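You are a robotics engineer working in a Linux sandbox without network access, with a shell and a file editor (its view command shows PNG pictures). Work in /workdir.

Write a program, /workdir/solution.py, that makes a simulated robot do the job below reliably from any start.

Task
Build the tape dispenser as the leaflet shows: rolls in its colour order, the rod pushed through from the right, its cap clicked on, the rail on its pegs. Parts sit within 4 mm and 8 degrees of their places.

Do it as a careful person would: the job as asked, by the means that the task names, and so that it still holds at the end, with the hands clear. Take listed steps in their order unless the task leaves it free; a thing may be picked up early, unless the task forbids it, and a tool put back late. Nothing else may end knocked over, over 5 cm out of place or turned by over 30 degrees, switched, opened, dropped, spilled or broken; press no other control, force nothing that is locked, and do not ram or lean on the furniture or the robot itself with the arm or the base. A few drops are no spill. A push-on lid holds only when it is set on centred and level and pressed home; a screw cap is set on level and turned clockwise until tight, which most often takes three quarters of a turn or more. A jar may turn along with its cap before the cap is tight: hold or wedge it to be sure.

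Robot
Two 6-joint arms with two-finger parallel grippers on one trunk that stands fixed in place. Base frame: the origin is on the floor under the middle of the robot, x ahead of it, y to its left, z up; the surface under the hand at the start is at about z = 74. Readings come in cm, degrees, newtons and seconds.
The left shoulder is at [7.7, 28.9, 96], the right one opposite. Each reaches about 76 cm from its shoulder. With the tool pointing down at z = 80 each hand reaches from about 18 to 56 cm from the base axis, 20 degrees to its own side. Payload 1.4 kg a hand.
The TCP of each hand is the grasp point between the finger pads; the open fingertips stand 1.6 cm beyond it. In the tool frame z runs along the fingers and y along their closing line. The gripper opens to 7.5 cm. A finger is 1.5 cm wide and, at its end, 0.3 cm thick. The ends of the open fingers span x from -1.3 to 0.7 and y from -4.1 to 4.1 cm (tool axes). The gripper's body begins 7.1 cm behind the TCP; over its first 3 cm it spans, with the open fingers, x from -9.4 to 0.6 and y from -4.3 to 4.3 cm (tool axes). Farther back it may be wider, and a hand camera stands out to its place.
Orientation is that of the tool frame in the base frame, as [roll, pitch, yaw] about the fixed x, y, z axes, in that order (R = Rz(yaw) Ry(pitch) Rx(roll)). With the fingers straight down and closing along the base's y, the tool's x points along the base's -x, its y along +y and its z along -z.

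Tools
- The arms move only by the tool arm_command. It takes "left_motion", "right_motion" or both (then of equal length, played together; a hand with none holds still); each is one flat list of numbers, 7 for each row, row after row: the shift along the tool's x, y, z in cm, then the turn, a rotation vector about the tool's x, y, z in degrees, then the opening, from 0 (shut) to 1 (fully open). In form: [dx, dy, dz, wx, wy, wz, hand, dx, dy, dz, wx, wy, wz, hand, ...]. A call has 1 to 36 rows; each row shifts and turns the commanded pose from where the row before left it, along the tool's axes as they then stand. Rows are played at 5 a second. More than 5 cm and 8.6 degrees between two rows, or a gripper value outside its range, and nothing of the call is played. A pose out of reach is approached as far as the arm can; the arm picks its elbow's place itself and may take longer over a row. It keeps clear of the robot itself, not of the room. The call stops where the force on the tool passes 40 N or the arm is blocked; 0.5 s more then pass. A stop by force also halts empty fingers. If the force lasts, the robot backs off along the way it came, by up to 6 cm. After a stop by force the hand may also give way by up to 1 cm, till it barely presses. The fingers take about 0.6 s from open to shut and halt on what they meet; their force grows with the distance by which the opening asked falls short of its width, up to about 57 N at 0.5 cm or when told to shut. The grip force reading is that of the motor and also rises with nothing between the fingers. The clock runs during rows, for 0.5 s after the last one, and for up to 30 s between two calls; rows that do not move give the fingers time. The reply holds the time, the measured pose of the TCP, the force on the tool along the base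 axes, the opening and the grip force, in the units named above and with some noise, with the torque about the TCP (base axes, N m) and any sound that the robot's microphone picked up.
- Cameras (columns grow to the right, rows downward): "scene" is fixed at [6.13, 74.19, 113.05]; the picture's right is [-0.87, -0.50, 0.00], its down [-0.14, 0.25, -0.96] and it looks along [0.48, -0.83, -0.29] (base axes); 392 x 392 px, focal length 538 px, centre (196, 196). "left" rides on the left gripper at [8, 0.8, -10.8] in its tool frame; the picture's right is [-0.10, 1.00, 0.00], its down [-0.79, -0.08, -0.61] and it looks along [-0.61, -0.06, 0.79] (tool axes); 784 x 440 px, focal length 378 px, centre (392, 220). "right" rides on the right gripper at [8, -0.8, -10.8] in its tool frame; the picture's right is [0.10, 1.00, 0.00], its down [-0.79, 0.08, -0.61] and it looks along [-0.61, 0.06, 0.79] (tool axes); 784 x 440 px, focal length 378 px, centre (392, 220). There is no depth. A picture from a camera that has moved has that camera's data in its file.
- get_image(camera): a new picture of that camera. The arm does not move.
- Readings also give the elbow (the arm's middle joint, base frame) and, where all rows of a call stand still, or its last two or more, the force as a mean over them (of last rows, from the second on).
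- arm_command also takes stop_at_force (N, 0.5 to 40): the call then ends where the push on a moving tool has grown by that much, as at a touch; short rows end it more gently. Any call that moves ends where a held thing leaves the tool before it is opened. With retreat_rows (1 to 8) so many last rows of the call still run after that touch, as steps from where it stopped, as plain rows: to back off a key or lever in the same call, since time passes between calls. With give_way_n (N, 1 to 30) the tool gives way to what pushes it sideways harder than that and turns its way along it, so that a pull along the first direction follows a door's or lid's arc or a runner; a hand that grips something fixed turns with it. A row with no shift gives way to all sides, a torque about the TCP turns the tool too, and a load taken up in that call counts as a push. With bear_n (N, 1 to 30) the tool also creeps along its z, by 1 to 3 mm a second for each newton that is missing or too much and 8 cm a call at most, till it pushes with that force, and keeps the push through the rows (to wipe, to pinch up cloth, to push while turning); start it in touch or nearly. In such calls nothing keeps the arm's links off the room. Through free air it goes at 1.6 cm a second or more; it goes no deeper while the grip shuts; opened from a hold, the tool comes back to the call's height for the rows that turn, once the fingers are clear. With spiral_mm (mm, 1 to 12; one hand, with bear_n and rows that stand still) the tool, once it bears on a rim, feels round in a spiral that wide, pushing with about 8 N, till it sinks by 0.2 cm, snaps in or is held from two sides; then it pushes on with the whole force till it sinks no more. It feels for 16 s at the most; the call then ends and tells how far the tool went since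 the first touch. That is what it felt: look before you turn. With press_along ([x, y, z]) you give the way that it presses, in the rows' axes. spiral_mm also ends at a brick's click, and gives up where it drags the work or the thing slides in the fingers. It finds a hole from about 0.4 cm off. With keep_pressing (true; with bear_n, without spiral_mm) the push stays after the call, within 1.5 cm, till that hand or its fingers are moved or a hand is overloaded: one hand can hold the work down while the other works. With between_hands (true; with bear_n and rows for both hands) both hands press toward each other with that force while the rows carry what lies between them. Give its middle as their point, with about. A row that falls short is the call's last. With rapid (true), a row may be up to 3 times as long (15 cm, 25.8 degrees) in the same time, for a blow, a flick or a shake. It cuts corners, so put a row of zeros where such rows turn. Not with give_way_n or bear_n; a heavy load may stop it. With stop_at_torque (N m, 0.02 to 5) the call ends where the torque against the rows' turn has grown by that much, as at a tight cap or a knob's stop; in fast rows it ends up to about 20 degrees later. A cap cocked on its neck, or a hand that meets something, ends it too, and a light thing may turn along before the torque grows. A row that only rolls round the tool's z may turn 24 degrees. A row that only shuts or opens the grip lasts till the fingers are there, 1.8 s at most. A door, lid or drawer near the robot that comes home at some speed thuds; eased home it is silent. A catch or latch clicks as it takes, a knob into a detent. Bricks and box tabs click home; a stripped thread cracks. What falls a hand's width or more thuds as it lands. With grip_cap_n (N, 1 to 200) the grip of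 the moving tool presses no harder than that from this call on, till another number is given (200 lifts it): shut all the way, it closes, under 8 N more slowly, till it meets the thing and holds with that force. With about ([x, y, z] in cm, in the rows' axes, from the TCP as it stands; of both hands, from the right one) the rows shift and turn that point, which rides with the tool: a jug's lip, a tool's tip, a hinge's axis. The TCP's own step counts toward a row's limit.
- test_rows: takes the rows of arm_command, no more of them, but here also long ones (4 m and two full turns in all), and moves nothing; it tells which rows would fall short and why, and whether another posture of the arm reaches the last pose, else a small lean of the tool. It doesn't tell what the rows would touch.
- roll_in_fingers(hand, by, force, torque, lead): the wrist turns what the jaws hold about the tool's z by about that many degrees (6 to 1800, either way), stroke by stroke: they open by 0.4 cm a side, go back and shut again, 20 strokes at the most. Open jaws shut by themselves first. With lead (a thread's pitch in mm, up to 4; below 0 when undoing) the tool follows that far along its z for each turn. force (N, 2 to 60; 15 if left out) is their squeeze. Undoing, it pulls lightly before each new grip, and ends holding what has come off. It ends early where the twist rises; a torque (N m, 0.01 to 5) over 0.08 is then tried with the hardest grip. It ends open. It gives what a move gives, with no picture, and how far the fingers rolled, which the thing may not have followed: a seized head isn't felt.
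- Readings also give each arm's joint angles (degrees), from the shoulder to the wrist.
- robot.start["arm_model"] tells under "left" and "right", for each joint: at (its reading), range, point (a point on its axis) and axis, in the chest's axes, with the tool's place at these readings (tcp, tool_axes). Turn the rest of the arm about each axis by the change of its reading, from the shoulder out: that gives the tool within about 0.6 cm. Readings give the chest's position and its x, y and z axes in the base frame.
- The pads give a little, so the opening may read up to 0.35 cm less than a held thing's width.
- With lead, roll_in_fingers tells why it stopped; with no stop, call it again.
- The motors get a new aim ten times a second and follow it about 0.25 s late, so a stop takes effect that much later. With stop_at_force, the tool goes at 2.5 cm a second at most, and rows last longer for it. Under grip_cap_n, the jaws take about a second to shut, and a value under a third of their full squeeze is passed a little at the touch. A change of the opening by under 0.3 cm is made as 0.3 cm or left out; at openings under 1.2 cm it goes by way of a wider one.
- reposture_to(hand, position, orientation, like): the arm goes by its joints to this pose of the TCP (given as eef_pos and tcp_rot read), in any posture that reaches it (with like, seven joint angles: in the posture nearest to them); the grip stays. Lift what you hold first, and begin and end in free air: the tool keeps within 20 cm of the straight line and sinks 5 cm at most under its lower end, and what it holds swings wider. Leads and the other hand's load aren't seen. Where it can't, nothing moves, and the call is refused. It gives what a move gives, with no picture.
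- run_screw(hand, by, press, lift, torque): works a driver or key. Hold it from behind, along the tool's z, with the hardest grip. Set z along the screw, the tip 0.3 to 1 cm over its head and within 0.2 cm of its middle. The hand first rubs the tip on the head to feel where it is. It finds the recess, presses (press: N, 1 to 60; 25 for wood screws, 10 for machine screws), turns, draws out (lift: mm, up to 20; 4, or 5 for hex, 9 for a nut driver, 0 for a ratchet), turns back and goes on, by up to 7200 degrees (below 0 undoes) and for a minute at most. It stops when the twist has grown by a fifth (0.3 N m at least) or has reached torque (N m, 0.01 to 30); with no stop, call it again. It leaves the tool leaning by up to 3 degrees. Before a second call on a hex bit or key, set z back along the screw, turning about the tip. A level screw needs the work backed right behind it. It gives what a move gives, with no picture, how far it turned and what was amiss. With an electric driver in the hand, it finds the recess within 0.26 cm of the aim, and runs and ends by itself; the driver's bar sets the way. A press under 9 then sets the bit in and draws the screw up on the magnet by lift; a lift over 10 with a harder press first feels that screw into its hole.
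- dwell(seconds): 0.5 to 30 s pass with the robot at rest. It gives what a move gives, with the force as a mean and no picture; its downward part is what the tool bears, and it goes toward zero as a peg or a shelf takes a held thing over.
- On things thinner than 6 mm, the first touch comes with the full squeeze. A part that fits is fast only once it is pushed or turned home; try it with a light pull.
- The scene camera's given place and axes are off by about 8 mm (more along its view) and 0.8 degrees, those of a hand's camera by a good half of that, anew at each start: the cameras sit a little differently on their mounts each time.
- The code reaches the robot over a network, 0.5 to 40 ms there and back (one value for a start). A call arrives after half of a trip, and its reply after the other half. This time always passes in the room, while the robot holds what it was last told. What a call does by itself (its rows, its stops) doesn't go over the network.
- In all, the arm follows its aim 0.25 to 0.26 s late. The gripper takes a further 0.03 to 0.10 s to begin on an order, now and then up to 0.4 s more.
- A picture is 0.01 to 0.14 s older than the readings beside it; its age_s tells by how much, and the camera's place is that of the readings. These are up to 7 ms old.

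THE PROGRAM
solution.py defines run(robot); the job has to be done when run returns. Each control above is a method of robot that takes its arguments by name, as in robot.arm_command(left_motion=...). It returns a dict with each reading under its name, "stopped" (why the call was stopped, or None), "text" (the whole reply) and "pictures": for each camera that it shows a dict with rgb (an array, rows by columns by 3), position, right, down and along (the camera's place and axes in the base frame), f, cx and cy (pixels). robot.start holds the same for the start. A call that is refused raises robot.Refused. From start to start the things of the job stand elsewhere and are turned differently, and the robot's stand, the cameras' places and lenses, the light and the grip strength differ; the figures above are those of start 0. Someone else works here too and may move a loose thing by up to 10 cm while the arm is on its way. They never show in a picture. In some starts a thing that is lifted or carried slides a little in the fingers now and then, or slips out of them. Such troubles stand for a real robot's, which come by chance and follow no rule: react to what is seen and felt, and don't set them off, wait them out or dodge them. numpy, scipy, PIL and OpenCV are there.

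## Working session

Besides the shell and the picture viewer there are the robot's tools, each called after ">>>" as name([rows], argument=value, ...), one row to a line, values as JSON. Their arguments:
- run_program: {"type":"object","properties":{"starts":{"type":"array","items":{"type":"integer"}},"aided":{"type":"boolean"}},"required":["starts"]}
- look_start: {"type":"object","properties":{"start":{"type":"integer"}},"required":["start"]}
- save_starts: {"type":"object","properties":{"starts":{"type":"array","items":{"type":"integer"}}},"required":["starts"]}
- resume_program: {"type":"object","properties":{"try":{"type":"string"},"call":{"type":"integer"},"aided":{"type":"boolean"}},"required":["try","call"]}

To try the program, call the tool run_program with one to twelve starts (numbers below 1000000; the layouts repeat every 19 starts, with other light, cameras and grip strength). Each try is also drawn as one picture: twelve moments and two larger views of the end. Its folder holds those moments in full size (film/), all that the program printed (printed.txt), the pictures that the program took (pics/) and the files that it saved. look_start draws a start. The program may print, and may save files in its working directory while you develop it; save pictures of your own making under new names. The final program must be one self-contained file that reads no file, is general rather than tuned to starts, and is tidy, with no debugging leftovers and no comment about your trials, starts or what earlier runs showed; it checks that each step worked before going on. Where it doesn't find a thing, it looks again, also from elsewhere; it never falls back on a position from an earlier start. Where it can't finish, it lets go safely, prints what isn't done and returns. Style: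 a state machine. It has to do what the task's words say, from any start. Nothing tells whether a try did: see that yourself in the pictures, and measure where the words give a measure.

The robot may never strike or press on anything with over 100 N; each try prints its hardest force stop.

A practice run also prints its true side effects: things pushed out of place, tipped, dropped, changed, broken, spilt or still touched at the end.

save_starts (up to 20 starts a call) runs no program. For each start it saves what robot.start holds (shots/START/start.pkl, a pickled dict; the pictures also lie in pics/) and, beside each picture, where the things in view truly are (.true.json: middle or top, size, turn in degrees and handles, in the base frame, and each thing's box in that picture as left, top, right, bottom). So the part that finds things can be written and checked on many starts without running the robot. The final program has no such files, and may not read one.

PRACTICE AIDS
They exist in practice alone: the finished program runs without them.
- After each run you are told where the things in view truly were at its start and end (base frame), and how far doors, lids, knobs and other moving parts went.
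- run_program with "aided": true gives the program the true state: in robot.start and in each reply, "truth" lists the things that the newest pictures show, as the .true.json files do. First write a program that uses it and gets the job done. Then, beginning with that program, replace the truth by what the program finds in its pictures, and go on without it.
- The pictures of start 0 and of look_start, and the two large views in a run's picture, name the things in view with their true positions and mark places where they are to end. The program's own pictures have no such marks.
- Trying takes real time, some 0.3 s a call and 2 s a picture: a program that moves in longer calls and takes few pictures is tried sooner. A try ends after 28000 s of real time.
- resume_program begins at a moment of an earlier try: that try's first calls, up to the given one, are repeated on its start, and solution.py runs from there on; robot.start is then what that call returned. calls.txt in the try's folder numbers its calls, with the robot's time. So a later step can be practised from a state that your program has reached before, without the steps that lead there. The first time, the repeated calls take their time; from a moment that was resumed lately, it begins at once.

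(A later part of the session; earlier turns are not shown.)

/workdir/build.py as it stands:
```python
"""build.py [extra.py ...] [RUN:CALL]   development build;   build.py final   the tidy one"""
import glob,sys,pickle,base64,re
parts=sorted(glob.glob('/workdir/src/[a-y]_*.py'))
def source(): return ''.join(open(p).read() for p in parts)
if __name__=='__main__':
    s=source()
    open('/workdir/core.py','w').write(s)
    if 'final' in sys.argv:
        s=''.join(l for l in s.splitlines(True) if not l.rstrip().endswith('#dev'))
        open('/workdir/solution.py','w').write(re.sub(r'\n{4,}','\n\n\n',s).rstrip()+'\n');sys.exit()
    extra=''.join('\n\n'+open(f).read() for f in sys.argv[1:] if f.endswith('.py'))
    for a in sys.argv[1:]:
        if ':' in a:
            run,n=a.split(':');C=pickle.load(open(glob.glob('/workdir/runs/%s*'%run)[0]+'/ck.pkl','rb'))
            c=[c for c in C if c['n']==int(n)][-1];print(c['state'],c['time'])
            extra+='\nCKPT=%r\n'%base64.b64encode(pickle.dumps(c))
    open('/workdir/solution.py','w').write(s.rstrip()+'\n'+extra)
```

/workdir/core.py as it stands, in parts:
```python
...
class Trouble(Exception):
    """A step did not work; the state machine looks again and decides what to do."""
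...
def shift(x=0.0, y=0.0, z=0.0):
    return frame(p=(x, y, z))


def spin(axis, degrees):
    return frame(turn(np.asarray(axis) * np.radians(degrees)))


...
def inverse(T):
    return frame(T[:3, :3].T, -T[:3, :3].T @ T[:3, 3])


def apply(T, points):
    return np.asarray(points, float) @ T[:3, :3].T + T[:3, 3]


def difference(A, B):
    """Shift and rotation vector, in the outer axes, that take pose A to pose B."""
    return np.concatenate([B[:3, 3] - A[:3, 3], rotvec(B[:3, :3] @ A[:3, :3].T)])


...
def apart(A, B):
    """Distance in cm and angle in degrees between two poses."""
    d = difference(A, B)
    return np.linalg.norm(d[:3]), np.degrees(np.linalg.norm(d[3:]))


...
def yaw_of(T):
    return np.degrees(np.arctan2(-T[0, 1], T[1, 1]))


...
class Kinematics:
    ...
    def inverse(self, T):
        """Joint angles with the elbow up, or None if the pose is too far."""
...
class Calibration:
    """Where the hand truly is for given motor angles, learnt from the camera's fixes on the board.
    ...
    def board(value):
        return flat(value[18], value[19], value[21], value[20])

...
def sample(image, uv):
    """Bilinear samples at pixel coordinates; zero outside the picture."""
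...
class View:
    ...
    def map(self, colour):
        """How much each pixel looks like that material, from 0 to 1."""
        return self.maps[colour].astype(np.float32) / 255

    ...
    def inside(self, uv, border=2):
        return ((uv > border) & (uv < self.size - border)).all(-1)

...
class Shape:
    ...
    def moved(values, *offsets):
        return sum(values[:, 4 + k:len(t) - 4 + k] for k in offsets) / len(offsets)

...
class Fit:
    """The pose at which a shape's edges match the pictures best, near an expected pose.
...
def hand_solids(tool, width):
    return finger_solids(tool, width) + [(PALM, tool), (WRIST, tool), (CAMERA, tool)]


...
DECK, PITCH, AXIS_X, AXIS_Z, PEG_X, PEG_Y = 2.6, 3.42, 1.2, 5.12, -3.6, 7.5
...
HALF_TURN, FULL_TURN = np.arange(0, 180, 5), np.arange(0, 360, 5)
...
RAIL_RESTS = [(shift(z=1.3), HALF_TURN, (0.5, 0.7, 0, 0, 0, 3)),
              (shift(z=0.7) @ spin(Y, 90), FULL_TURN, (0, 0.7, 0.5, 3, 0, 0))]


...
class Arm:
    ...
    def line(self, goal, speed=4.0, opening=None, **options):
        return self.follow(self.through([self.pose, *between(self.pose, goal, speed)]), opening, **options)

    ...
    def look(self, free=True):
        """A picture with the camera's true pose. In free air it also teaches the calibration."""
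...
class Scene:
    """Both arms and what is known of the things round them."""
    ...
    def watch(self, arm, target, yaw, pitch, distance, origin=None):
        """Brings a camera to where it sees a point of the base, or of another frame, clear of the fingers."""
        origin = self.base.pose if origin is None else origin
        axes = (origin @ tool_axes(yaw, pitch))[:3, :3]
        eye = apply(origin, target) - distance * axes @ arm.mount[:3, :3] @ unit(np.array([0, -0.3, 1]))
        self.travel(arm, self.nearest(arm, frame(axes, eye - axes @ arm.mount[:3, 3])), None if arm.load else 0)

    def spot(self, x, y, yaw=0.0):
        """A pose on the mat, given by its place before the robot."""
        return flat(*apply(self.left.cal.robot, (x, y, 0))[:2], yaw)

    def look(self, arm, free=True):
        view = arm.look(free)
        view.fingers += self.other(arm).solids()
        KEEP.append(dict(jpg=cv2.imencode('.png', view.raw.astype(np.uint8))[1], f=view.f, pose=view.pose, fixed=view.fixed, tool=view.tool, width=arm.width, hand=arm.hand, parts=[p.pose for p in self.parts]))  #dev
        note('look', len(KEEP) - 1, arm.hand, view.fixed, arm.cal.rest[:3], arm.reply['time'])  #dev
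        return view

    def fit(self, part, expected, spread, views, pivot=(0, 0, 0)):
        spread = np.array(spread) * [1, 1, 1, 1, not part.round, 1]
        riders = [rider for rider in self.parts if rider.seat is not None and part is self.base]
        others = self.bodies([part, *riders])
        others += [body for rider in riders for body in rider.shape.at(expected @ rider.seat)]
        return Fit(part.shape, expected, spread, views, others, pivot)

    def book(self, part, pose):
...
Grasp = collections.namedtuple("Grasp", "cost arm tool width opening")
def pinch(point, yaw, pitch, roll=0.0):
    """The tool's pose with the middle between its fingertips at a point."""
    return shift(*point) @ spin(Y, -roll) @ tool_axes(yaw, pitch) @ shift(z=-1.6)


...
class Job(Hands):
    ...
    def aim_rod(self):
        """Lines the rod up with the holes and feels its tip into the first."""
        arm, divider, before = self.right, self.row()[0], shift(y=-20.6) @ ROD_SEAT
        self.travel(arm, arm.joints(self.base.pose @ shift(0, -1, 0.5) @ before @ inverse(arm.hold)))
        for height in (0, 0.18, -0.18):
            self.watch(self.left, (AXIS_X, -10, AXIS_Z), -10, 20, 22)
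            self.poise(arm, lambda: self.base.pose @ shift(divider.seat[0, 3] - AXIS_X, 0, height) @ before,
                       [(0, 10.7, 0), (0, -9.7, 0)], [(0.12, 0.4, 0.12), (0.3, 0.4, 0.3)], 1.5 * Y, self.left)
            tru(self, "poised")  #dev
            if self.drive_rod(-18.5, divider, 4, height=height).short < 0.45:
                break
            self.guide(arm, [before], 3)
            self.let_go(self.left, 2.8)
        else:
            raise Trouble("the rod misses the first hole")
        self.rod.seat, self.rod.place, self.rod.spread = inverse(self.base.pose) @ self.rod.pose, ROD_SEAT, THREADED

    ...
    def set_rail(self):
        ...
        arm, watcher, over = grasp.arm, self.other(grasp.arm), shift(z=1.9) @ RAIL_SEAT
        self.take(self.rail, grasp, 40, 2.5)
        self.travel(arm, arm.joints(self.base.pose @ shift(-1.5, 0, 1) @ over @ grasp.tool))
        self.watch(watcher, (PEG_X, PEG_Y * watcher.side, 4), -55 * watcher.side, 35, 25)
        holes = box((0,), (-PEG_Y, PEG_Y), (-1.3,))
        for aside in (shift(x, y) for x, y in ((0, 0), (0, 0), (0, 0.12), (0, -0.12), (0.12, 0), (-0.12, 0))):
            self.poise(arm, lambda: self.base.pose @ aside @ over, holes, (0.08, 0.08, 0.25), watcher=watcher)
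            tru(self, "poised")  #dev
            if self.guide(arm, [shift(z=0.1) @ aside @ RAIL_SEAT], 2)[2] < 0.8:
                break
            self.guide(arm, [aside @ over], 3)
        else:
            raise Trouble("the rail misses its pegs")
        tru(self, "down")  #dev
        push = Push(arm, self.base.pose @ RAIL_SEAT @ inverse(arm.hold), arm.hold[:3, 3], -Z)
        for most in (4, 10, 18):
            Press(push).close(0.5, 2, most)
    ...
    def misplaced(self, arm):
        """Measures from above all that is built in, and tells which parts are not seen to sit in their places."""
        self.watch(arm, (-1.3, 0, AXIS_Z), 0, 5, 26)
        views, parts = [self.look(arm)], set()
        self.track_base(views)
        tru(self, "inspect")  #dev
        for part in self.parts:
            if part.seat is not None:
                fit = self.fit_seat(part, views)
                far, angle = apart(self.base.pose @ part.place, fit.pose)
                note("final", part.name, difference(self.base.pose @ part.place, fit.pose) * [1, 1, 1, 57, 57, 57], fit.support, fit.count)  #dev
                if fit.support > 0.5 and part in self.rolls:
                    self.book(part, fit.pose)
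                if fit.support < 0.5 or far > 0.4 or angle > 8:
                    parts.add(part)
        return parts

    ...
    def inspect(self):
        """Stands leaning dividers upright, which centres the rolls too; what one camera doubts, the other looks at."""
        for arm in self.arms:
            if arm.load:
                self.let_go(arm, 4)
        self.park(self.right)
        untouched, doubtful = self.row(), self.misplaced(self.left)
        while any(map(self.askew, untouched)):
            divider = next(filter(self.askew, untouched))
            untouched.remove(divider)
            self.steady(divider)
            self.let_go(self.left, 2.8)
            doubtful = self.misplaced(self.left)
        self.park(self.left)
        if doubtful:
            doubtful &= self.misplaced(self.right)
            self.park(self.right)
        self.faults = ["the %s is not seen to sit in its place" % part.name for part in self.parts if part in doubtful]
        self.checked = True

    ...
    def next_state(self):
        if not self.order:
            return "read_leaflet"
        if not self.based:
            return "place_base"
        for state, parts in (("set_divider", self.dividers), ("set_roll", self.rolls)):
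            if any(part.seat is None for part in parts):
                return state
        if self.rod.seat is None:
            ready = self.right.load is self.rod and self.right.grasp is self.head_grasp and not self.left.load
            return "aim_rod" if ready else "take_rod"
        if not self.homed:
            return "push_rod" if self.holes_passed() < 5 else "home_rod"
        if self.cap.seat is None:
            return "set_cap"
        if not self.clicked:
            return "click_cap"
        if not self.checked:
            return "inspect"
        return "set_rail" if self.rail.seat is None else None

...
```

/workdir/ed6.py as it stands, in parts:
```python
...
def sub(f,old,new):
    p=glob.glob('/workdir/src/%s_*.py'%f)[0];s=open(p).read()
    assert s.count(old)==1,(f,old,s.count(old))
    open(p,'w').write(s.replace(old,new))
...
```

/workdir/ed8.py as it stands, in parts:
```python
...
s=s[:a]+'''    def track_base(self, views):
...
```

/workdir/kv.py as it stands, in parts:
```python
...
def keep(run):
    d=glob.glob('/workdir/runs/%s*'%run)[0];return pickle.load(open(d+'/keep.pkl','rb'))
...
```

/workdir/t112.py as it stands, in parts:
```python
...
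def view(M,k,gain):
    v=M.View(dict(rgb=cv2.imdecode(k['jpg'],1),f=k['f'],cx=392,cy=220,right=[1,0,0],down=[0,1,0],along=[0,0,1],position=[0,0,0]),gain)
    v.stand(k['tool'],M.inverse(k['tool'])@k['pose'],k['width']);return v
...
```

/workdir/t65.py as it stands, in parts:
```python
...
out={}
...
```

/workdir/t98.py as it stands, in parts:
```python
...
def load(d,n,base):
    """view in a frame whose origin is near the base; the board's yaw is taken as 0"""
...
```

View /workdir/v/a.png

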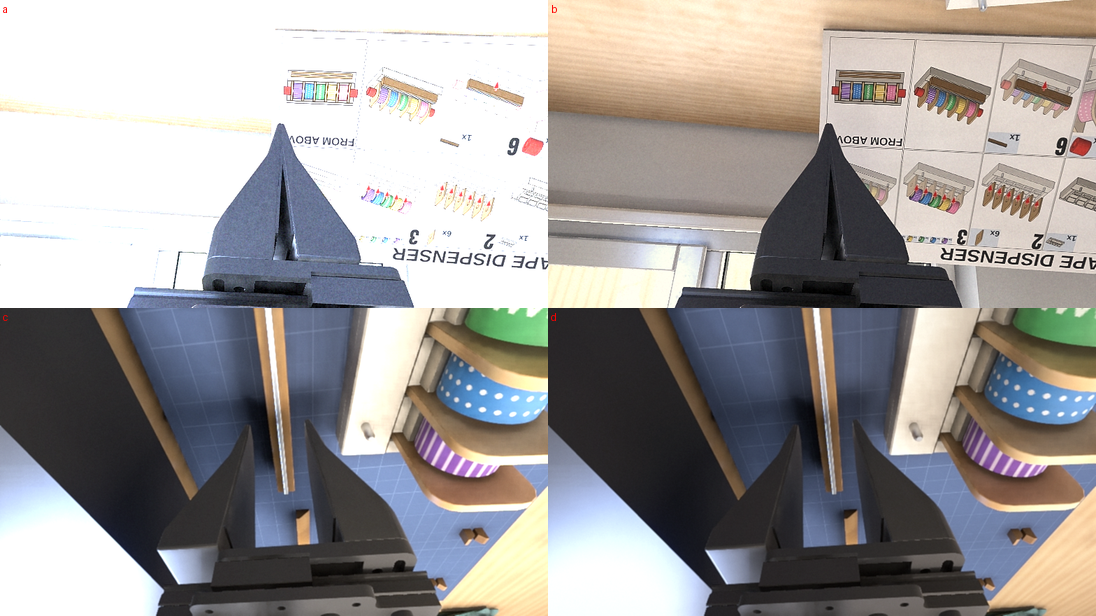

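```bash
cd /workdir && python3 - <<'EOF'
from ed6 import sub
sub('d','''    score *= (here >= before) & (here > after) & view.inside(line[:, 4:-4], 5)
''','''    score *= (here >= before) & (here > after) & view.inside(line[:, 4:-4], 5)
    clear = moved(sample(view.clear(), line), 0)
    score *= clear >= clear[:, reach, None]   # an edge that is expected in the open is not the outline of a finger
''')
EOF
python3 -c "import build;open('core.py','w').write(build.source())"; cat > t114.py <<'EOF'
from t112 import *
class R: start=pickle.load(open('/workdir/shots/0/start.pkl','rb'))
def fits(M,ks,scale=1):
    S=M.Scene(R)
    for p,T in zip(S.parts,ks[0]['parts']): p.pose=T
    tip=M.apply(ks[0]['tool'],(0,0,1.6))
    part=min((p for p in S.parts[1:] if p.pose is not None),key=lambda p:np.linalg.norm(M.apply(p.pose,(0,-9.8*(p is S.rod),0))-tip))
    vs=[view(M,k,1.0) for k in ks]
    if len(ks)>1: vs[1].fingers+=M.hand_solids(ks[0]['tool'],ks[0]['width'])
    hold=M.inverse(ks[0]['tool'])@part.pose;axes=hold[:3,:3].T**2
    spread=np.r_[axes@(0.35,0.12,0.35),axes@(2,5,2)]
    return part,[S.fit(part,part.pose,spread*s,vs,M.inverse(hold)[:3,3]) for s in scale]
def one(run):
    d=glob.glob('runs/%s*'%run)[0];K=pickle.load(open(d+'/keep.pkl','rb'));out=[];looks=[]
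    for l in open(d+'/log.txt'):
        if l.startswith('== '): st=l.split()[1]
        if l.startswith('look '): looks.append(int(l.split()[1]));continue
        if l.startswith('hold ') and (st not in('set_divider','set_roll') or looks[-1]%4==0):
            ks=[K[i] for i in looks[-(2 if st in('aim_rod','set_rail') else 1):]]
            p,(o,)=fits(O,ks,[1]);p,(w,n)=fits(N,ks,[1,1/3])
            D=lambda a,b:N.difference(a,b)*[1,1,1,57,57,57]
            out.append((run,looks[-1],st,D(p.pose,o.pose),D(p.pose,w.pose),D(p.pose,n.pose),[(f.support,f.count) for f in(o,w,n)],[f.evidence for f in(o,w,n)]))
        looks=looks[-2:]
    return out
if __name__=='__main__':
    with Pool(2) as p: out=sum(p.map(one,sys.argv[1:]),[])
    pickle.dump(out,open('t114.pkl','wb'))
    for st in sorted({o[2] for o in out}):
        L=[o for o in out if o[2]==st and '508' not in o[0]]
        print(st,len(L),'support old/new/narrow',np.mean([[s[0] for s in o[6]] for o in L],0),'|new-old|',np.abs([o[4]-o[3] for o in L]).mean(0),'|narrow-new|',np.abs([o[5]-o[4] for o in L]).mean(0))
    for o in out:
        if max(np.abs((o[4]-o[3])/[.1,.1,.1,1,1,1]).max(),np.abs((o[5]-o[4])/[.1,.1,.1,1,1,1]).max())>1.5 and not('508' in o[0] and o[1]>76): print(*o[:3],'\n   old',o[3],'new',o[4],'narrow',o[5],np.array(o[7]).round())
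EOF
OMP_NUM_THREADS=1 timeout 570 python3 t114.py 110_start508 086_start133 110_start417 110_start403 110_start476 110_start552 097_start160 097_start168
```

```text
aim_rod 16 support old/new/narrow [0.9 0.9 0.9] |new-old| [0.02 0.01 0.02 0.14 0.01 0.12] |narrow-new| [0.03 0.02 0.03 0.19 0.02 0.18]
set_cap 20 support old/new/narrow [0.83 0.83 0.81] |new-old| [0.   0.   0.   0.05 0.01 0.02] |narrow-new| [0.01 0.03 0.02 1.02 0.09 0.22]
set_divider 37 support old/new/narrow [0.92 0.92 0.92] |new-old| [0.   0.   0.01 0.15 0.02 0.01] |narrow-new| [0.01 0.03 0.04 0.49 0.25 0.12]
set_rail 27 support old/new/narrow [0.9 0.9 0.9] |new-old| [0.   0.   0.   0.01 0.01 0.  ] |narrow-new| [0.01 0.03 0.03 0.21 0.3  0.06]
set_roll 14 support old/new/narrow [0.95 0.95 0.95] |new-old| [0. 0. 0. 0. 0. 0.] |narrow-new| [0.01 0.01 0.01 0.23 0.08 0.22]
take_rod 7 support old/new/narrow [0.21 0.21 0.19] |new-old| [0.   0.02 0.07 0.17 0.02 0.  ] |narrow-new| [0.05 0.1  0.29 1.33 0.08 0.26]
110_start508 66 take_rod 
   old [ 0.02  0.06 -0.14 -4.5  -0.04  1.01] new [ 0.02  0.06 -0.14 -4.5  -0.04  1.01] narrow [-0.   -0.    0.   -0.01 -0.   -0.01] [-16. -16. -13.]
110_start508 72 aim_rod 
   old [ 0.83 -0.42 -0.92 -4.5   0.31 -4.08] new [ 0.06 -0.08 -0.02 -0.06  0.   -0.14] narrow [ 0.05 -0.07 -0.02 -0.08  0.   -0.17] [56. 56. 56.]
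110_start508 74 aim_rod 
   old [ 0.34  0.22 -0.39 -2.86  0.17 -2.28] new [ 0.23  0.23 -0.27 -2.17  0.13 -1.67] narrow [ 0.11 -0.03 -0.16 -1.02  0.07 -0.68] [65. 58. 48.]
086_start133 20 set_divider 
   old [ 0.16  0.11 -0.12 -1.95  0.1   0.21] new [ 0.16  0.11 -0.12 -1.95  0.1   0.21] narrow [ 0.14  0.06 -0.02  0.27 -0.61  0.44] [58. 58. 63.]
086_start133 24 set_divider 
   old [ 0.2   0.16 -0.17 -2.16  0.39  0.23] new [ 0.2   0.16 -0.17 -2.16  0.39  0.24] narrow [ 0.16  0.09 -0.07  0.24 -0.65  0.73] [64. 63. 56.]
086_start133 28 set_divider 
   old [-0.08 -0.35  0.23 -0.08 -0.28 -1.29] new [-0.08 -0.35  0.23 -0.07 -0.3  -1.27] narrow [-0.08 -0.3   0.14 -2.26 -0.04 -0.92] [64. 63. 58.]
086_start133 48 set_divider 
   old [ 0.09  0.07  0.07  0.03 -0.04  0.2 ] new [ 0.08  0.09 -0.05 -1.85  0.06  0.32] narrow [ 0.07  0.05  0.05  0.18 -0.36  0.29] [60. 54. 57.]
086_start133 79 aim_rod 
   old [-0.34  0.11  0.48  2.55 -0.23  1.93] new [-0.34  0.11  0.48  2.55 -0.23  1.93] narrow [ 0.1   0.08 -0.03 -0.25  0.02 -0.47] [96. 96. 51.]
086_start133 81 aim_rod 
   old [ 0.26 -0.08 -0.42 -2.32  0.23 -1.69] new [-0.08 -0.   -0.02 -0.07  0.01  0.21] narrow [-0.08 -0.   -0.02 -0.05  0.    0.24] [ 53. 103. 103.]
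110_start403 32 set_divider 
   old [-0.08  0.13  0.44 -0.22  0.64 -0.17] new [-0.08  0.14  0.44 -0.25  0.68 -0.18] narrow [-0.11  0.04  0.22 -1.66  0.95 -0.37] [54. 55. 61.]
110_start403 83 take_rod 
   old [ 0.1   0.09  0.44  1.08  0.33 -0.28] new [ 0.11 -0.04 -0.05 -0.12  0.18 -0.29] narrow [ 0.1  -0.01 -0.02 -0.04  0.05 -0.26] [ 8.  8. 10.]
110_start403 128 set_rail 
   old [ 0.26  0.19 -0.21 -0.68  0.33  0.2 ] new [ 0.26  0.19 -0.21 -0.66  0.35  0.2 ] narrow [ 0.18  0.14  0.02  1.03 -1.27  0.75] [75. 76. 63.]
110_start403 130 set_rail 
   old [-0.19 -0.18  0.16  0.17 -0.26  0.09] new [-0.19 -0.17  0.16  0.18 -0.35  0.08] narrow [-0.09 -0.12 -0.07 -1.16  0.13 -0.46] [60. 56. 35.]
110_start476 48 set_divider 
   old [-0.02 -0.09  0.42 -0.71 -0.83  0.2 ] new [-0.02 -0.1   0.41 -0.66 -0.78  0.17] narrow [-0.04 -0.18  0.2  -2.22 -0.06 -0.24] [60. 60. 46.]
110_start552 64 set_divider 
   old [-0.06 -0.08  0.09  2.67 -0.02 -0.21] new [-0.05  0.01  0.19 -0.55  0.29 -0.16] narrow [-0.05 -0.01  0.18 -0.38  0.33 -0.19] [56. 70. 70.]
110_start552 126 set_cap 
   old [-0.08 -0.31 -0.38 16.9  -1.46 -1.44] new [-0.08 -0.31 -0.38 16.93 -1.49 -1.32] narrow [-0.01  0.   -0.02  0.11 -0.01 -0.03] [44. 44. 17.]
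097_start160 79 take_rod 
   old [-0.09  0.14 -0.54  0.3  -0.    0.43] new [-0.09  0.14 -0.54  0.3  -0.    0.43] narrow [-0.02 -0.08 -0.16 -2.26 -0.01  0.35] [-49. -49. -46.]
097_start168 68 take_rod 
   old [ 0.27  0.15  1.65  6.09  0.04 -1.06] new [ 0.27  0.15  1.65  6.09  0.04 -1.06] narrow [ 0.03 -0.01  0.06  0.29  0.   -0.12] [-34. -34. -58.]
```

```bash
cd /workdir && cat > t115.py <<'EOF'
from kv import *
rows=[]
for d in sorted(glob.glob('runs/*/ck.pkl')):
    if int(d[5:8])<78: continue
    C=pickle.load(open(d,'rb'));T=pickle.load(open(d[:-6]+'trace.pkl','rb'))
    for a,b in zip(C,C[1:]):
        if a['state']=='aim_rod':
            q=np.array([t['q'] for t in T if t['hand']=='right' and a['time']<t['time']<=b['time']])
            h0,h1=(c['arms'][1]['f']['hold'] for c in(a,b))
            if len(q): rows.append((round(q[:,5].min(),1),d[5:-7],round(apart(h0,h1)[1],1),(apply(Calibration.board(a['arms'][0]['cal']['value']),a['parts'][0][0][:3,3])[:2]).round(1).tolist(),round(yaw_of(Calibration.board(a['arms'][0]['cal']['value'])@a['parts'][0][0]),1)))
rows.sort();print(len(rows));[print(r) for r in rows[:10]];print(np.percentile([r[0] for r in rows],[25,50,75,100]),np.percentile([r[2] for r in rows],[50,90,99]))
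EOF
python3 t115.py; cat xrail.py | head -30
```

```text
63
(np.float64(-117.8), '110_start508', np.float64(9.9), [30.6, 0.7], np.float64(-3.3))
(np.float64(-111.9), '086_start128', np.float64(0.1), [30.7, 0.8], np.float64(-3.8))
(np.float64(-111.9), '110_start432', np.float64(0.2), [30.7, 0.8], np.float64(-3.9))
(np.float64(-111.8), '078_start109', np.float64(0.4), [31.1, 0.9], np.float64(-3.5))
(np.float64(-111.3), '086_start132', np.float64(0.2), [30.1, -0.2], np.float64(-4.7))
(np.float64(-111.1), '088_start147', np.float64(1.0), [30.6, 1.2], np.float64(-3.3))
(np.float64(-110.9), '097_start166', np.float64(0.2), [30.5, 1.0], np.float64(-3.6))
(np.float64(-110.8), '097_start170', np.float64(0.2), [30.2, 0.1], np.float64(-4.7))
(np.float64(-110.5), '110_start417', np.float64(1.5), [29.9, 0.0], np.float64(-5.3))
(np.float64(-110.3), '082_start113', np.float64(0.5), [30.1, -0.0], np.float64(-4.8))
[-108.9 -105.5 -103.   -99.7] [0.6  1.2  4.82]
def experiment(J,state):
    self=J
    grasps = [Grasp(pitch / 30, arm, pinch((0, -y * arm.side, 0.55), -90 * arm.side, pitch), 1.4, 3.0)
              for arm in self.arms for pitch, y in ((5, 0.5), (15, 1.25))]
    grasp = self.choose(self.rail, grasps, [self.base.pose @ RAIL_SEAT])
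    arm, watcher, over = grasp.arm, self.other(grasp.arm), shift(z=1.9) @ RAIL_SEAT
    self.take(self.rail, grasp, 40, 2.5)
    self.travel(arm, arm.joints(self.base.pose @ shift(-1.5, 0, 1) @ over @ grasp.tool))
    self.watch(watcher, (PEG_X, PEG_Y * watcher.side, 4), -55 * watcher.side, 35, 25)
    holes = box((0,), (-PEG_Y, PEG_Y), (-1.3,))
    self.poise(arm, lambda: self.base.pose @ over, holes, (0.08, 0.08, 0.25), watcher=watcher)
    for x,y in [(0,0)]+[(x,y) for x in (-.2,-.1,0,.1,.2) for y in (-.2,-.1,0,.1,.2)]+[(0,0)]*4:
        a=shift(x,y)
        for _ in range(3):
            arm.arrive(self.base.pose@a@over@inverse(arm.hold))
            if np.abs(difference(self.base.pose@a@over,arm.pose@arm.hold)[:2]).max()<0.06: break
        top=(apply(inverse(self.base.pose@RAIL_SEAT)@arm.pose@arm.hold,holes)-holes)
        m=self.guide(arm,[a@shift(z=0.9)@RAIL_SEAT],2)
        pre=(apply(inverse(self.base.pose@RAIL_SEAT)@arm.pose@arm.hold,holes)-holes)
        views=[self.look(arm,False),self.look(watcher)];self.sight_load(arm,views);self.track_base(views)
        seen=(apply(inverse(self.base.pose@RAIL_SEAT)@arm.pose@arm.hold,holes)-holes)
        note('EXP',float(x),float(y),'top',top.ravel()[[0,3,1]],'felt',pre.ravel()[[0,3,1,2,5]],'seen',seen.ravel()[[0,3,1,2,5]])
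        self.guide(arm,[shift(z=0.6)@over],3)
```

```bash
cd /workdir && python3 - <<'EOF'
from ed6 import sub
sub('h','''        return Fit(part.shape, expected, spread, views, others, pivot)
''','''        return Fit(part.shape, expected, spread, [view for view in views if view.fixed] or views, others, pivot)
''')
sub('h','''    def spot(self, x, y, yaw=0.0):''','''    def observe(self, arm, target, yaw, pitch, distance):
        """Looks at a point of the base, again more steeply and from farther off till the mat's grid is clear."""
        for attempt in range(3):
            with contextlib.suppress(Trouble):
                self.watch(arm, target, yaw * (1 - 0.15 * attempt), pitch - 8 * attempt, distance + 2 * attempt)
                view = self.look(arm)
                if view.fixed:
                    return view
        raise Trouble("the %s camera gets no clear view of the base" % arm.hand)

    def spot(self, x, y, yaw=0.0):''')
sub('e','''              (shift(z=0.7) @ spin(Y, 90), FULL_TURN, (0, 0.7, 0.5, 3, 0, 0))]
''','''              (shift(z=0.7) @ spin(Y, 90), FULL_TURN, (0, 0.7, 0.5, 3, 0, 0)),
              (shift(z=DECK + 1.9), HALF_TURN, (0.4, 0.7, 0.5, 3, 2, 2))]
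''')
sub('j','''            self.watch(self.left, (AXIS_X, -10, AXIS_Z), -10, 20, 22)''','''            self.observe(self.left, (AXIS_X, -10, AXIS_Z), -10, 20, 22)''')
sub('j','''        grasps = [Grasp(pitch / 30, arm, pinch((0, -y * arm.side, 0.55), -90 * arm.side, pitch), 1.4, 3.0)
                  for arm in self.arms for pitch, y in ((5, 0.5), (15, 1.25))]
''','''        grasps = [Grasp(pitch / 30 + 3 - opening, arm, pinch((0, -y * arm.side, 0.55), -90 * arm.side, pitch), 1.4, opening)
                  for arm in self.arms for pitch, y in ((5, 0.5), (15, 1.25)) for opening in (3.0, 2.1)]
'''.replace("grasps = [Grasp(pitch / 30 + 3 - opening, arm, pinch((0, -y * arm.side, 0.55), -90 * arm.side, pitch), 1.4, opening)\n                  for arm in self.arms for pitch, y in ((5, 0.5), (15, 1.25)) for opening in (3.0, 2.1)]",
"grasps = [Grasp(pitch / 30 + 3 - gap, arm, pinch((0, -y * arm.side, 0.55), -90 * arm.side, pitch), 1.4, gap)\n                  for arm in self.arms for pitch, y in ((5, 0.5), (15, 1.25)) for gap in (3.0, 2.1)]"))
sub('j','''        self.watch(watcher, (PEG_X,''','''        self.observe(watcher, (PEG_X,''')
sub('j','''RAIL_SEAT], 2)[2] < 0.8:''','''RAIL_SEAT], 2)[2] < 0.4:''')
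sub('j','''        self.watch(arm, (-1.3, 0, AXIS_Z), 0, 5, 26)
        views, parts = [self.look(arm)], set()
''','''        views, parts = [self.observe(arm, (-1.3, 0, AXIS_Z), 0, 5, 26)], set()
''')
sub('j','''                if fit.support < 0.5 or far > 0.4 or angle > 8:
                    parts.add(part)
''','''                least, tilt = (0.75, 2.5) if part is self.rail else (0.5, 8)   # a rail on one peg hardly tilts
                if fit.support < least or far > 0.4 or angle > tilt:
                    parts.add(part)
''')
sub('j','''        self.faults = ["the %s is not seen''','''        if self.rail in doubtful:
            self.rail.pose = self.rail.seat = self.rail.place = None
            raise Trouble("the rail does not sit on both pegs")
        self.faults = ["the %s is not seen''')
sub('j','''            ready = self.right.load is self.rod and self.right.grasp is self.head_grasp and not self.left.load
            return "aim_rod" if ready else "take_rod"
''','''            straight = self.right.load is self.rod and apart(self.right.hold, inverse(self.head_grasp.tool))[1] < 4
            return "aim_rod" if straight and not self.left.load else "take_rod"
''')
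EOF
python3 build.py xdev.py 110_start461:628 && grep -n "== aim_rod\|== recover" runs/110_start508/log.txt | head -4
```

```text
inspect 1071.7
340:== aim_rod call 285 t 568.40
721:== recover call 346 t 621.60
733:== aim_rod call 358 t 655.90
735:== recover call 358 t 655.90
```

>>> resume_program(try="110_start461", call=628)

```text
start 461: the program ran to its end; ended at 1230 s after 72 calls; force stops 0; side effects: none; picture: runs/112_start461/film.png
truly, at the start (base frame, cm): dispenser base middle [49.4, 2.8, 76.8], turned -178.0 degrees; divider middle [49.0, 33.1, 78.5], turned -89.0 degrees; divider middle [49.1, 29.1, 78.5], turned -89.0 degrees; divider middle [49.2, 25.1, 78.5], turned -89.0 degrees; divider middle [49.2, 21.1, 78.5], turned -89.0 degrees; divider middle [49.3, 17.1, 78.5], turned -89.0 degrees; divider middle [49.4, 13.1, 78.5], turned -89.0 degrees; washi tape middle [36.8, -32.9, 77.2], turned -175.0 degrees; washi tape middle [37.0, -44.0, 77.2], turned -175.0 degrees; washi tape middle [36.6, -21.7, 77.2], turned -175.0 degrees; washi tape middle [36.9, -38.4, 77.2], turned -175.0 degrees; washi tape middle [36.7, -27.3, 77.2], turned -175.0 degrees; dispenser rod middle [54.8, -32.0, 76.2], turned -94.0 degrees; front rail middle [32.9, -9.7, 76.3], turned -89.0 degrees; end cap middle [36.3, 16.8, 76.2], turned -89.0 degrees; blue project board middle [41.7, -5.5, 75.1], turned -89.0 degrees
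truly, at the end (base frame, cm): dispenser base middle [30.7, 2.2, 76.8], turned -93.0 degrees; divider middle [32.4, 10.7, 80.0], turned 87.0 degrees; divider middle [32.2, 7.2, 80.0], turned -93.0 degrees; divider middle [32.0, 3.9, 80.0], turned -93.0 degrees; divider middle [31.8, 0.5, 80.0], turned -93.0 degrees; divider middle [31.6, -2.9, 80.0], turned -93.0 degrees; divider middle [31.4, -6.2, 80.0], turned -93.0 degrees; washi tape middle [32.3, 8.7, 79.8], turned -3.0 degrees; washi tape middle [32.1, 5.6, 79.8], turned -3.0 degrees; washi tape middle [31.9, 2.4, 79.8], turned 177.0 degrees; washi tape middle [31.7, -1.0, 79.8], turned -3.0 degrees; washi tape middle [31.5, -4.4, 79.8], turned -3.0 degrees; dispenser rod middle [31.9, 2.0, 79.8], turned -3.0 degrees; front rail middle [27.1, 2.5, 79.0], turned -93.0 degrees; end cap middle [32.5, 12.2, 79.8], turned -3.0 degrees; blue project board middle [41.8, -5.4, 75.1], turned -89.0 degrees
inspect: the rail does not sit on both pegs
The dispenser is built.
```

```bash
cd /workdir && grep -E "^(==|final rail|found|chose|hold|poise|guided|seated|TROUBLE|at grasp|gripped|lifted|relocate)" runs/112_start461/log.txt | cut -c1-150; python3 build.py xdev.py 110_start508:346
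```

```text
== inspect call 628 t 1071.90
final rail [-0.2  -0.31 -0.04 -4.07  0.02  0.89] 0.68 102
final rail [-0.18 -0.32 -0.09 -4.16 -0.07  0.83] 0.67 101
TROUBLE inspect the rail does not sit on both pegs
== recover call 635 t 1099.60
== survey call 635 t 1099.60
relocate base [ 0.02 -0.01  0.    0.    0.    0.02] 0.81 1424
found rail [-14.42   8.26   4.75] 176.40 0.89 0.75
== inspect call 657 t 1152.10
== set_rail call 660 t 1164.20
chose rail left 1.08 1.07
relocate rail [ 0.01 -0.37 -0.13  1.45  0.99 -0.14] 0.96 102
at grasp [-0.28 -0.18 -0.04  0.16 -0.11 -0.11]
gripped 1.29 33.50 [-0.13 -0.19 -0.07  0.24 -0.51 -0.21]
lifted 1.29 [-0.18 -0.3   0.09  0.11 -0.06 -0.17] [-0.4, 1.6, -2.2]
hold [ 0.03 -0.01 -0.54  2.94 -1.04 -0.67] 0.90 172
poise [-1.54  0.23  0.37 -1.36  0.21  1.14]
hold [0.02 0.08 0.04 0.25 0.19 0.41] 0.86 175
poise [ 0.06  0.04  0.01 -0.15  0.04  0.09]
hold [0.01 0.07 0.   0.07 0.1  0.08] 0.86 175
poise [ 0.08  0.04 -0.13  0.07  0.04 -0.14]
guided [ 0.01 -0.15  0.05  0.2   0.02 -0.02]
seated rail [-0.03 -0.05  0.13  0.17  0.55 -0.02] 0.86 205
== inspect call 696 t 1215.60
final rail [-0.06  0.    0.06  0.2   0.08  0.08] 0.93 85
== end call 700 t 1230.20
survey 621.6
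```

>>> resume_program(try="110_start508", call=346)

```text
start 508: the program ran to its end; ended at 970 s after 133 calls; force stops 0; side effects: none; picture: runs/113_start508/film.png
truly, at the start (base frame, cm): dispenser base middle [43.4, -3.4, 76.8], turned 103.0 degrees; divider middle [40.6, 30.1, 78.5], turned -90.0 degrees; divider middle [40.6, 26.1, 78.5], turned -90.0 degrees; divider middle [40.6, 22.1, 78.5], turned -90.0 degrees; divider middle [40.6, 18.1, 78.5], turned -90.0 degrees; divider middle [40.6, 14.1, 78.5], turned -90.0 degrees; divider middle [40.6, 10.1, 78.5], turned -90.0 degrees; washi tape middle [27.1, -35.6, 77.2], turned -178.0 degrees; washi tape middle [27.1, -46.8, 77.2], turned -178.0 degrees; washi tape middle [27.1, -24.4, 77.2], turned -178.0 degrees; washi tape middle [27.1, -41.2, 77.2], turned -178.0 degrees; washi tape middle [27.1, -30.0, 77.2], turned -178.0 degrees; dispenser rod middle [45.1, -35.1, 76.2], turned -98.0 degrees; front rail middle [24.5, -2.9, 76.3], turned 66.0 degrees; end cap middle [27.6, 14.1, 76.2], turned -90.0 degrees; blue project board middle [32.6, -8.4, 75.1], turned -90.0 degrees
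truly, at the end (base frame, cm): dispenser base middle [29.3, 0.0, 76.8], turned -95.0 degrees; divider middle [31.1, 8.5, 80.0], turned -95.0 degrees; divider middle [30.9, 4.7, 80.0], turned -95.0 degrees; divider middle [30.5, 1.3, 80.0], turned -95.0 degrees; divider middle [30.3, -2.0, 80.0], turned -95.0 degrees; divider middle [30.0, -5.5, 80.0], turned -95.0 degrees; divider middle [29.8, -8.8, 80.0], turned -95.0 degrees; dispenser rod middle [26.3, -21.4, 75.7], turned -173.0 degrees; front rail middle [20.9, 13.6, 76.3], turned 90.0 degrees; blue project board middle [32.6, -8.4, 75.1], turned -90.0 degrees; tape dispenser leaflet middle [65.2, -1.0, 87.3], turned -84.0 degrees; folded teal t-shirt middle [49.5, -68.2, 77.1], turned -89.0 degrees; folded teal t-shirt middle [49.8, -67.8, 75.0], turned -91.0 degrees
take_rod: the rod is not where it was
take_rod: the rod is not where it was
take_rod: the rod is not where it was
take_rod: the rod is not where it was
take_rod: the fingers did not get round the rod
take_rod: the fingers did not get round the rod
take_rod: the fingers did not get round the rod
Not done: the rod is not built in; the cap is not built in; the rail is not built in; the rod is not home; the cap is not clicked on.
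```

```bash
cd /workdir && ls && wc -l src/* && cat runs/113_start508/log.txt | tail -80
```

```text
__pycache__
build.py
camstat.py
core.py
core_096.py
core_111.py
core_old.py
dbg.py
dims.py
e1.py
ed1.py
ed10.py
ed11.py
ed12.py
ed13.py
ed14.py
ed2.py
ed3.py
ed4.py
ed5.py
ed6.py
ed7.py
ed8.py
ed9.py
fake.py
fin.py
final_065.py
final_087.py
final_096.py
final_098.py
final_111.py
final_try.py
fit1.py
fl.sh
grid.py
kin.py
kv.py
ld.py
lg.sh
lib0.py
lib1.py
lint.py
meas.py
mont.py
o87.py
o96.py
o98.py
off.py
ov.py
p11.py
pics
plot.py
prep.py
prep2.py
r1.py
r2.py
runs
shots
slides.py
solution.py
src
src_bak1
src_bak10
src_bak11
src_bak12
src_bak13
src_bak2
src_bak3
src_bak4
src_bak5
src_bak6
src_bak7
src_bak8
src_bak9
start0
t1.py
t10.py
t100.pkl
t100.py
t101.py
t102.py
t102.txt
t103.py
t104.py
t105.py
t105.txt
t106.py
t107.pkl
t107.py
t108.py
t109.py
t11.py
t110.py
t111.py
t112.py
t113.py
t114.pkl
t114.py
t115.py
t12.py
t13.py
t14.py
t15.py
t16.py
t17.py
t18.py
t19.py
t2.py
t20.py
t21.py
t22.py
t23.py
t24.py
t25.py
t26.py
t27.py
t28.py
t29.py
t3.py
t30.py
t31.py
t32.py
t33.py
t34.py
t35.py
t36.py
t37.py
t38.py
t39.py
t4.py
t40.py
t41.py
t42.py
t43.py
t44.py
t45.py
t46.py
t47.py
t48.py
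t49.py
t5.py
t50.py
t51.py
t52.py
t53.py
t54.py
t55.py
t56.py
t57.py
t6.py
t60.py
t61.pkl
t61.py
t62.py
t63.py
t64.py
t65.py
t65a.pkl
t65b.pkl
t66.py
t67.py
t68.py
t69.py
t7.py
t70.py
t71.py
t72.py
t73.py
t74.pkl
t74.py
t75.py
t76.py
t77.py
t78.py
t79.py
t8.py
t80.py
t81.py
t82.py
t83.py
t84.py
t85.py
t86.py
t87.py
t88.py
t89.py
t9.py
t90.py
t91.py
t92.py
t93.py
t94.py
t95.py
t96.py
t97.py
t98.py
t99.py
v
why.py
x1.py
x10.py
x2.py
x3.py
x4.py
x5.py
x6.py
x7.py
x8.py
x9.py
xboard.py
xbump.py
xdeep.py
xdev.py
xdrop.py
xexp.py
xf.py
xland.py
xrail.py
xrec.py
xs.py
xstop.py
   190 src/a_head.py
   155 src/b_kin.py
   259 src/c_view.py
   175 src/d_fit.py
   137 src/e_parts.py
   330 src/f_arm.py
    86 src/g_find.py
   229 src/h_scene.py
   354 src/i_hands.py
   504 src/j_job.py
  2419 total
look 29 left True [-0.12  0.02  0.01] 821.00
look 30 left True [ 0.02 -0.1   0.02] 825.60
look 31 left True [ 0.01  0.04 -0.01] 830.20
look 32 left True [ 0.08 -0.04 -0.01] 835.50
relocate base [0. 0. 0. 0. 0. 0.] 0.92 845
slid 354.50 -98.00 -23.50 60.50 46.50 -22.00 -82.00
relocate cap [-0.   -0.   -0.01  0.    0.   -0.32] 0.94 390
relocate rail [ 0.    0.01  0.    0.    0.   -0.01] 0.99 287
slid 141.50 -7.50 29.50 69.50 37.50 -15.00 -72.00
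== take_rod call 426 t 838.30
look 33 right True [-0.   -0.04 -0.01] 840.20
hold [-0.21 -0.14 -0.28 -1.65  0.59  1.14] 1.00 40
look 34 left True [0.04 0.01 0.06] 847.60
relocate rod [-0.64  0.06  0.34 -0.22  0.97  2.8 ] 0.62 154
STOP stopped in row 14 (left hand): the arm was blocked (hand on something outside); the commanded pose is now the measured one time: 854.0
left_eef_pos: [30.38, -12.98, 81.59]
left_tcp_rot: [-177.6, 41.8, 89.7]
left_wrist_force: [0.2, -1.2, 1.9]
left_ft_torque: [0.33, -0.01, 0.14]
left_gripper_width: 3.5
left_grip_force: 0.0

at grasp [ 1.19  0.32  5.17  2.46 -1.45  5.07]
TROUBLE take_rod the fingers did not get round the rod
== recover call 433 t 855.90
== survey call 434 t 857.00
look 35 left True [-0.    0.01 -0.04] 869.70
look 36 left True [-0.09  0.01  0.  ] 874.20
look 37 left True [ 0.02 -0.07  0.02] 878.80
look 38 left True [ 0.01  0.04 -0.02] 883.40
look 39 left True [ 0.05 -0.07 -0.03] 888.80
relocate base [ 0.   -0.01  0.    0.    0.   -0.01] 0.93 846
slid 360.00 -107.50 -30.50 56.00 44.00 -16.50 -78.50
relocate cap [ 0.   -0.    0.    0.    0.   -0.08] 0.94 390
relocate rail [-0.   -0.03  0.    0.    0.    0.01] 0.99 293
slid 143.50 -9.00 26.50 60.50 32.00 -18.50 -72.00
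== take_rod call 446 t 891.50
look 40 right True [ 0.01  0.01 -0.02] 893.30
hold [-0.09 -0.03  0.02  0.09  0.16  0.51] 1.00 40
look 41 left True [0.02 0.01 0.06] 900.80
relocate rod [-0.73  0.11  0.33 -0.05  1.42  4.11] 0.66 158
STOP stopped in row 14 (left hand): the arm was blocked (hand on something outside); the commanded pose is now the measured one time: 907.3
left_eef_pos: [29.78, -12.8, 81.64]
left_tcp_rot: [-177.3, 42.0, 91.7]
left_wrist_force: [0.6, -0.4, 0.5]
left_ft_torque: [0.12, 0.06, 0.06]
left_gripper_width: 3.5
left_grip_force: 0.1
le
at grasp [ 0.95  0.5   5.14  2.06 -1.14  4.67]
TROUBLE take_rod the fingers did not get round the rod
== recover call 453 t 909.20
== survey call 454 t 910.30
look 42 left True [-0.03  0.02 -0.04] 923.00
look 43 left True [-0.11  0.01  0.02] 927.50
look 44 left True [ 0.04 -0.06  0.02] 932.30
look 45 left True [0.02 0.04 0.  ] 937.10
look 46 left True [ 0.08 -0.04 -0.03] 942.50
relocate base [-0. -0.  0.  0.  0. -0.] 0.94 849
slid 372.50 -86.00 -11.50 72.00 62.50 -7.00 -78.50
relocate cap [ 0.    0.   -0.    0.    0.   -0.08] 0.96 384
relocate rail [-0.    0.01  0.    0.    0.    0.  ] 0.99 290
slid 142.00 -12.00 26.00 70.00 42.00 -20.50 -72.00
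== take_rod call 466 t 945.20
look 47 right True [ 0.02  0.03 -0.  ] 947.10
hold [-0.08 -0.01  0.03  0.14  0.14  0.45] 1.00 40
look 48 left True [0.02 0.02 0.06] 954.50
relocate rod [-0.7   0.06  0.32  0.24  1.24  3.67] 0.69 155
STOP stopped in row 14 (left hand): the arm was blocked (hand on something outside); the commanded pose is now the measured one time: 961.1
left_eef_pos: [29.77, -12.94, 81.48]
left_tcp_rot: [-177.1, 41.5, 91.9]
left_wrist_force: [-0.3, -1.1, 0.3]
left_ft_torque: [0.08, 0.06, 0.07]
left_gripper_width: 3.5
left_grip_force: 0.1

at grasp [ 0.89  0.42  5.03  2.14 -1.05  4.54]
TROUBLE take_rod the fingers did not get round the rod
== recover call 473 t 963.00
== end call 479 t 969.70
```

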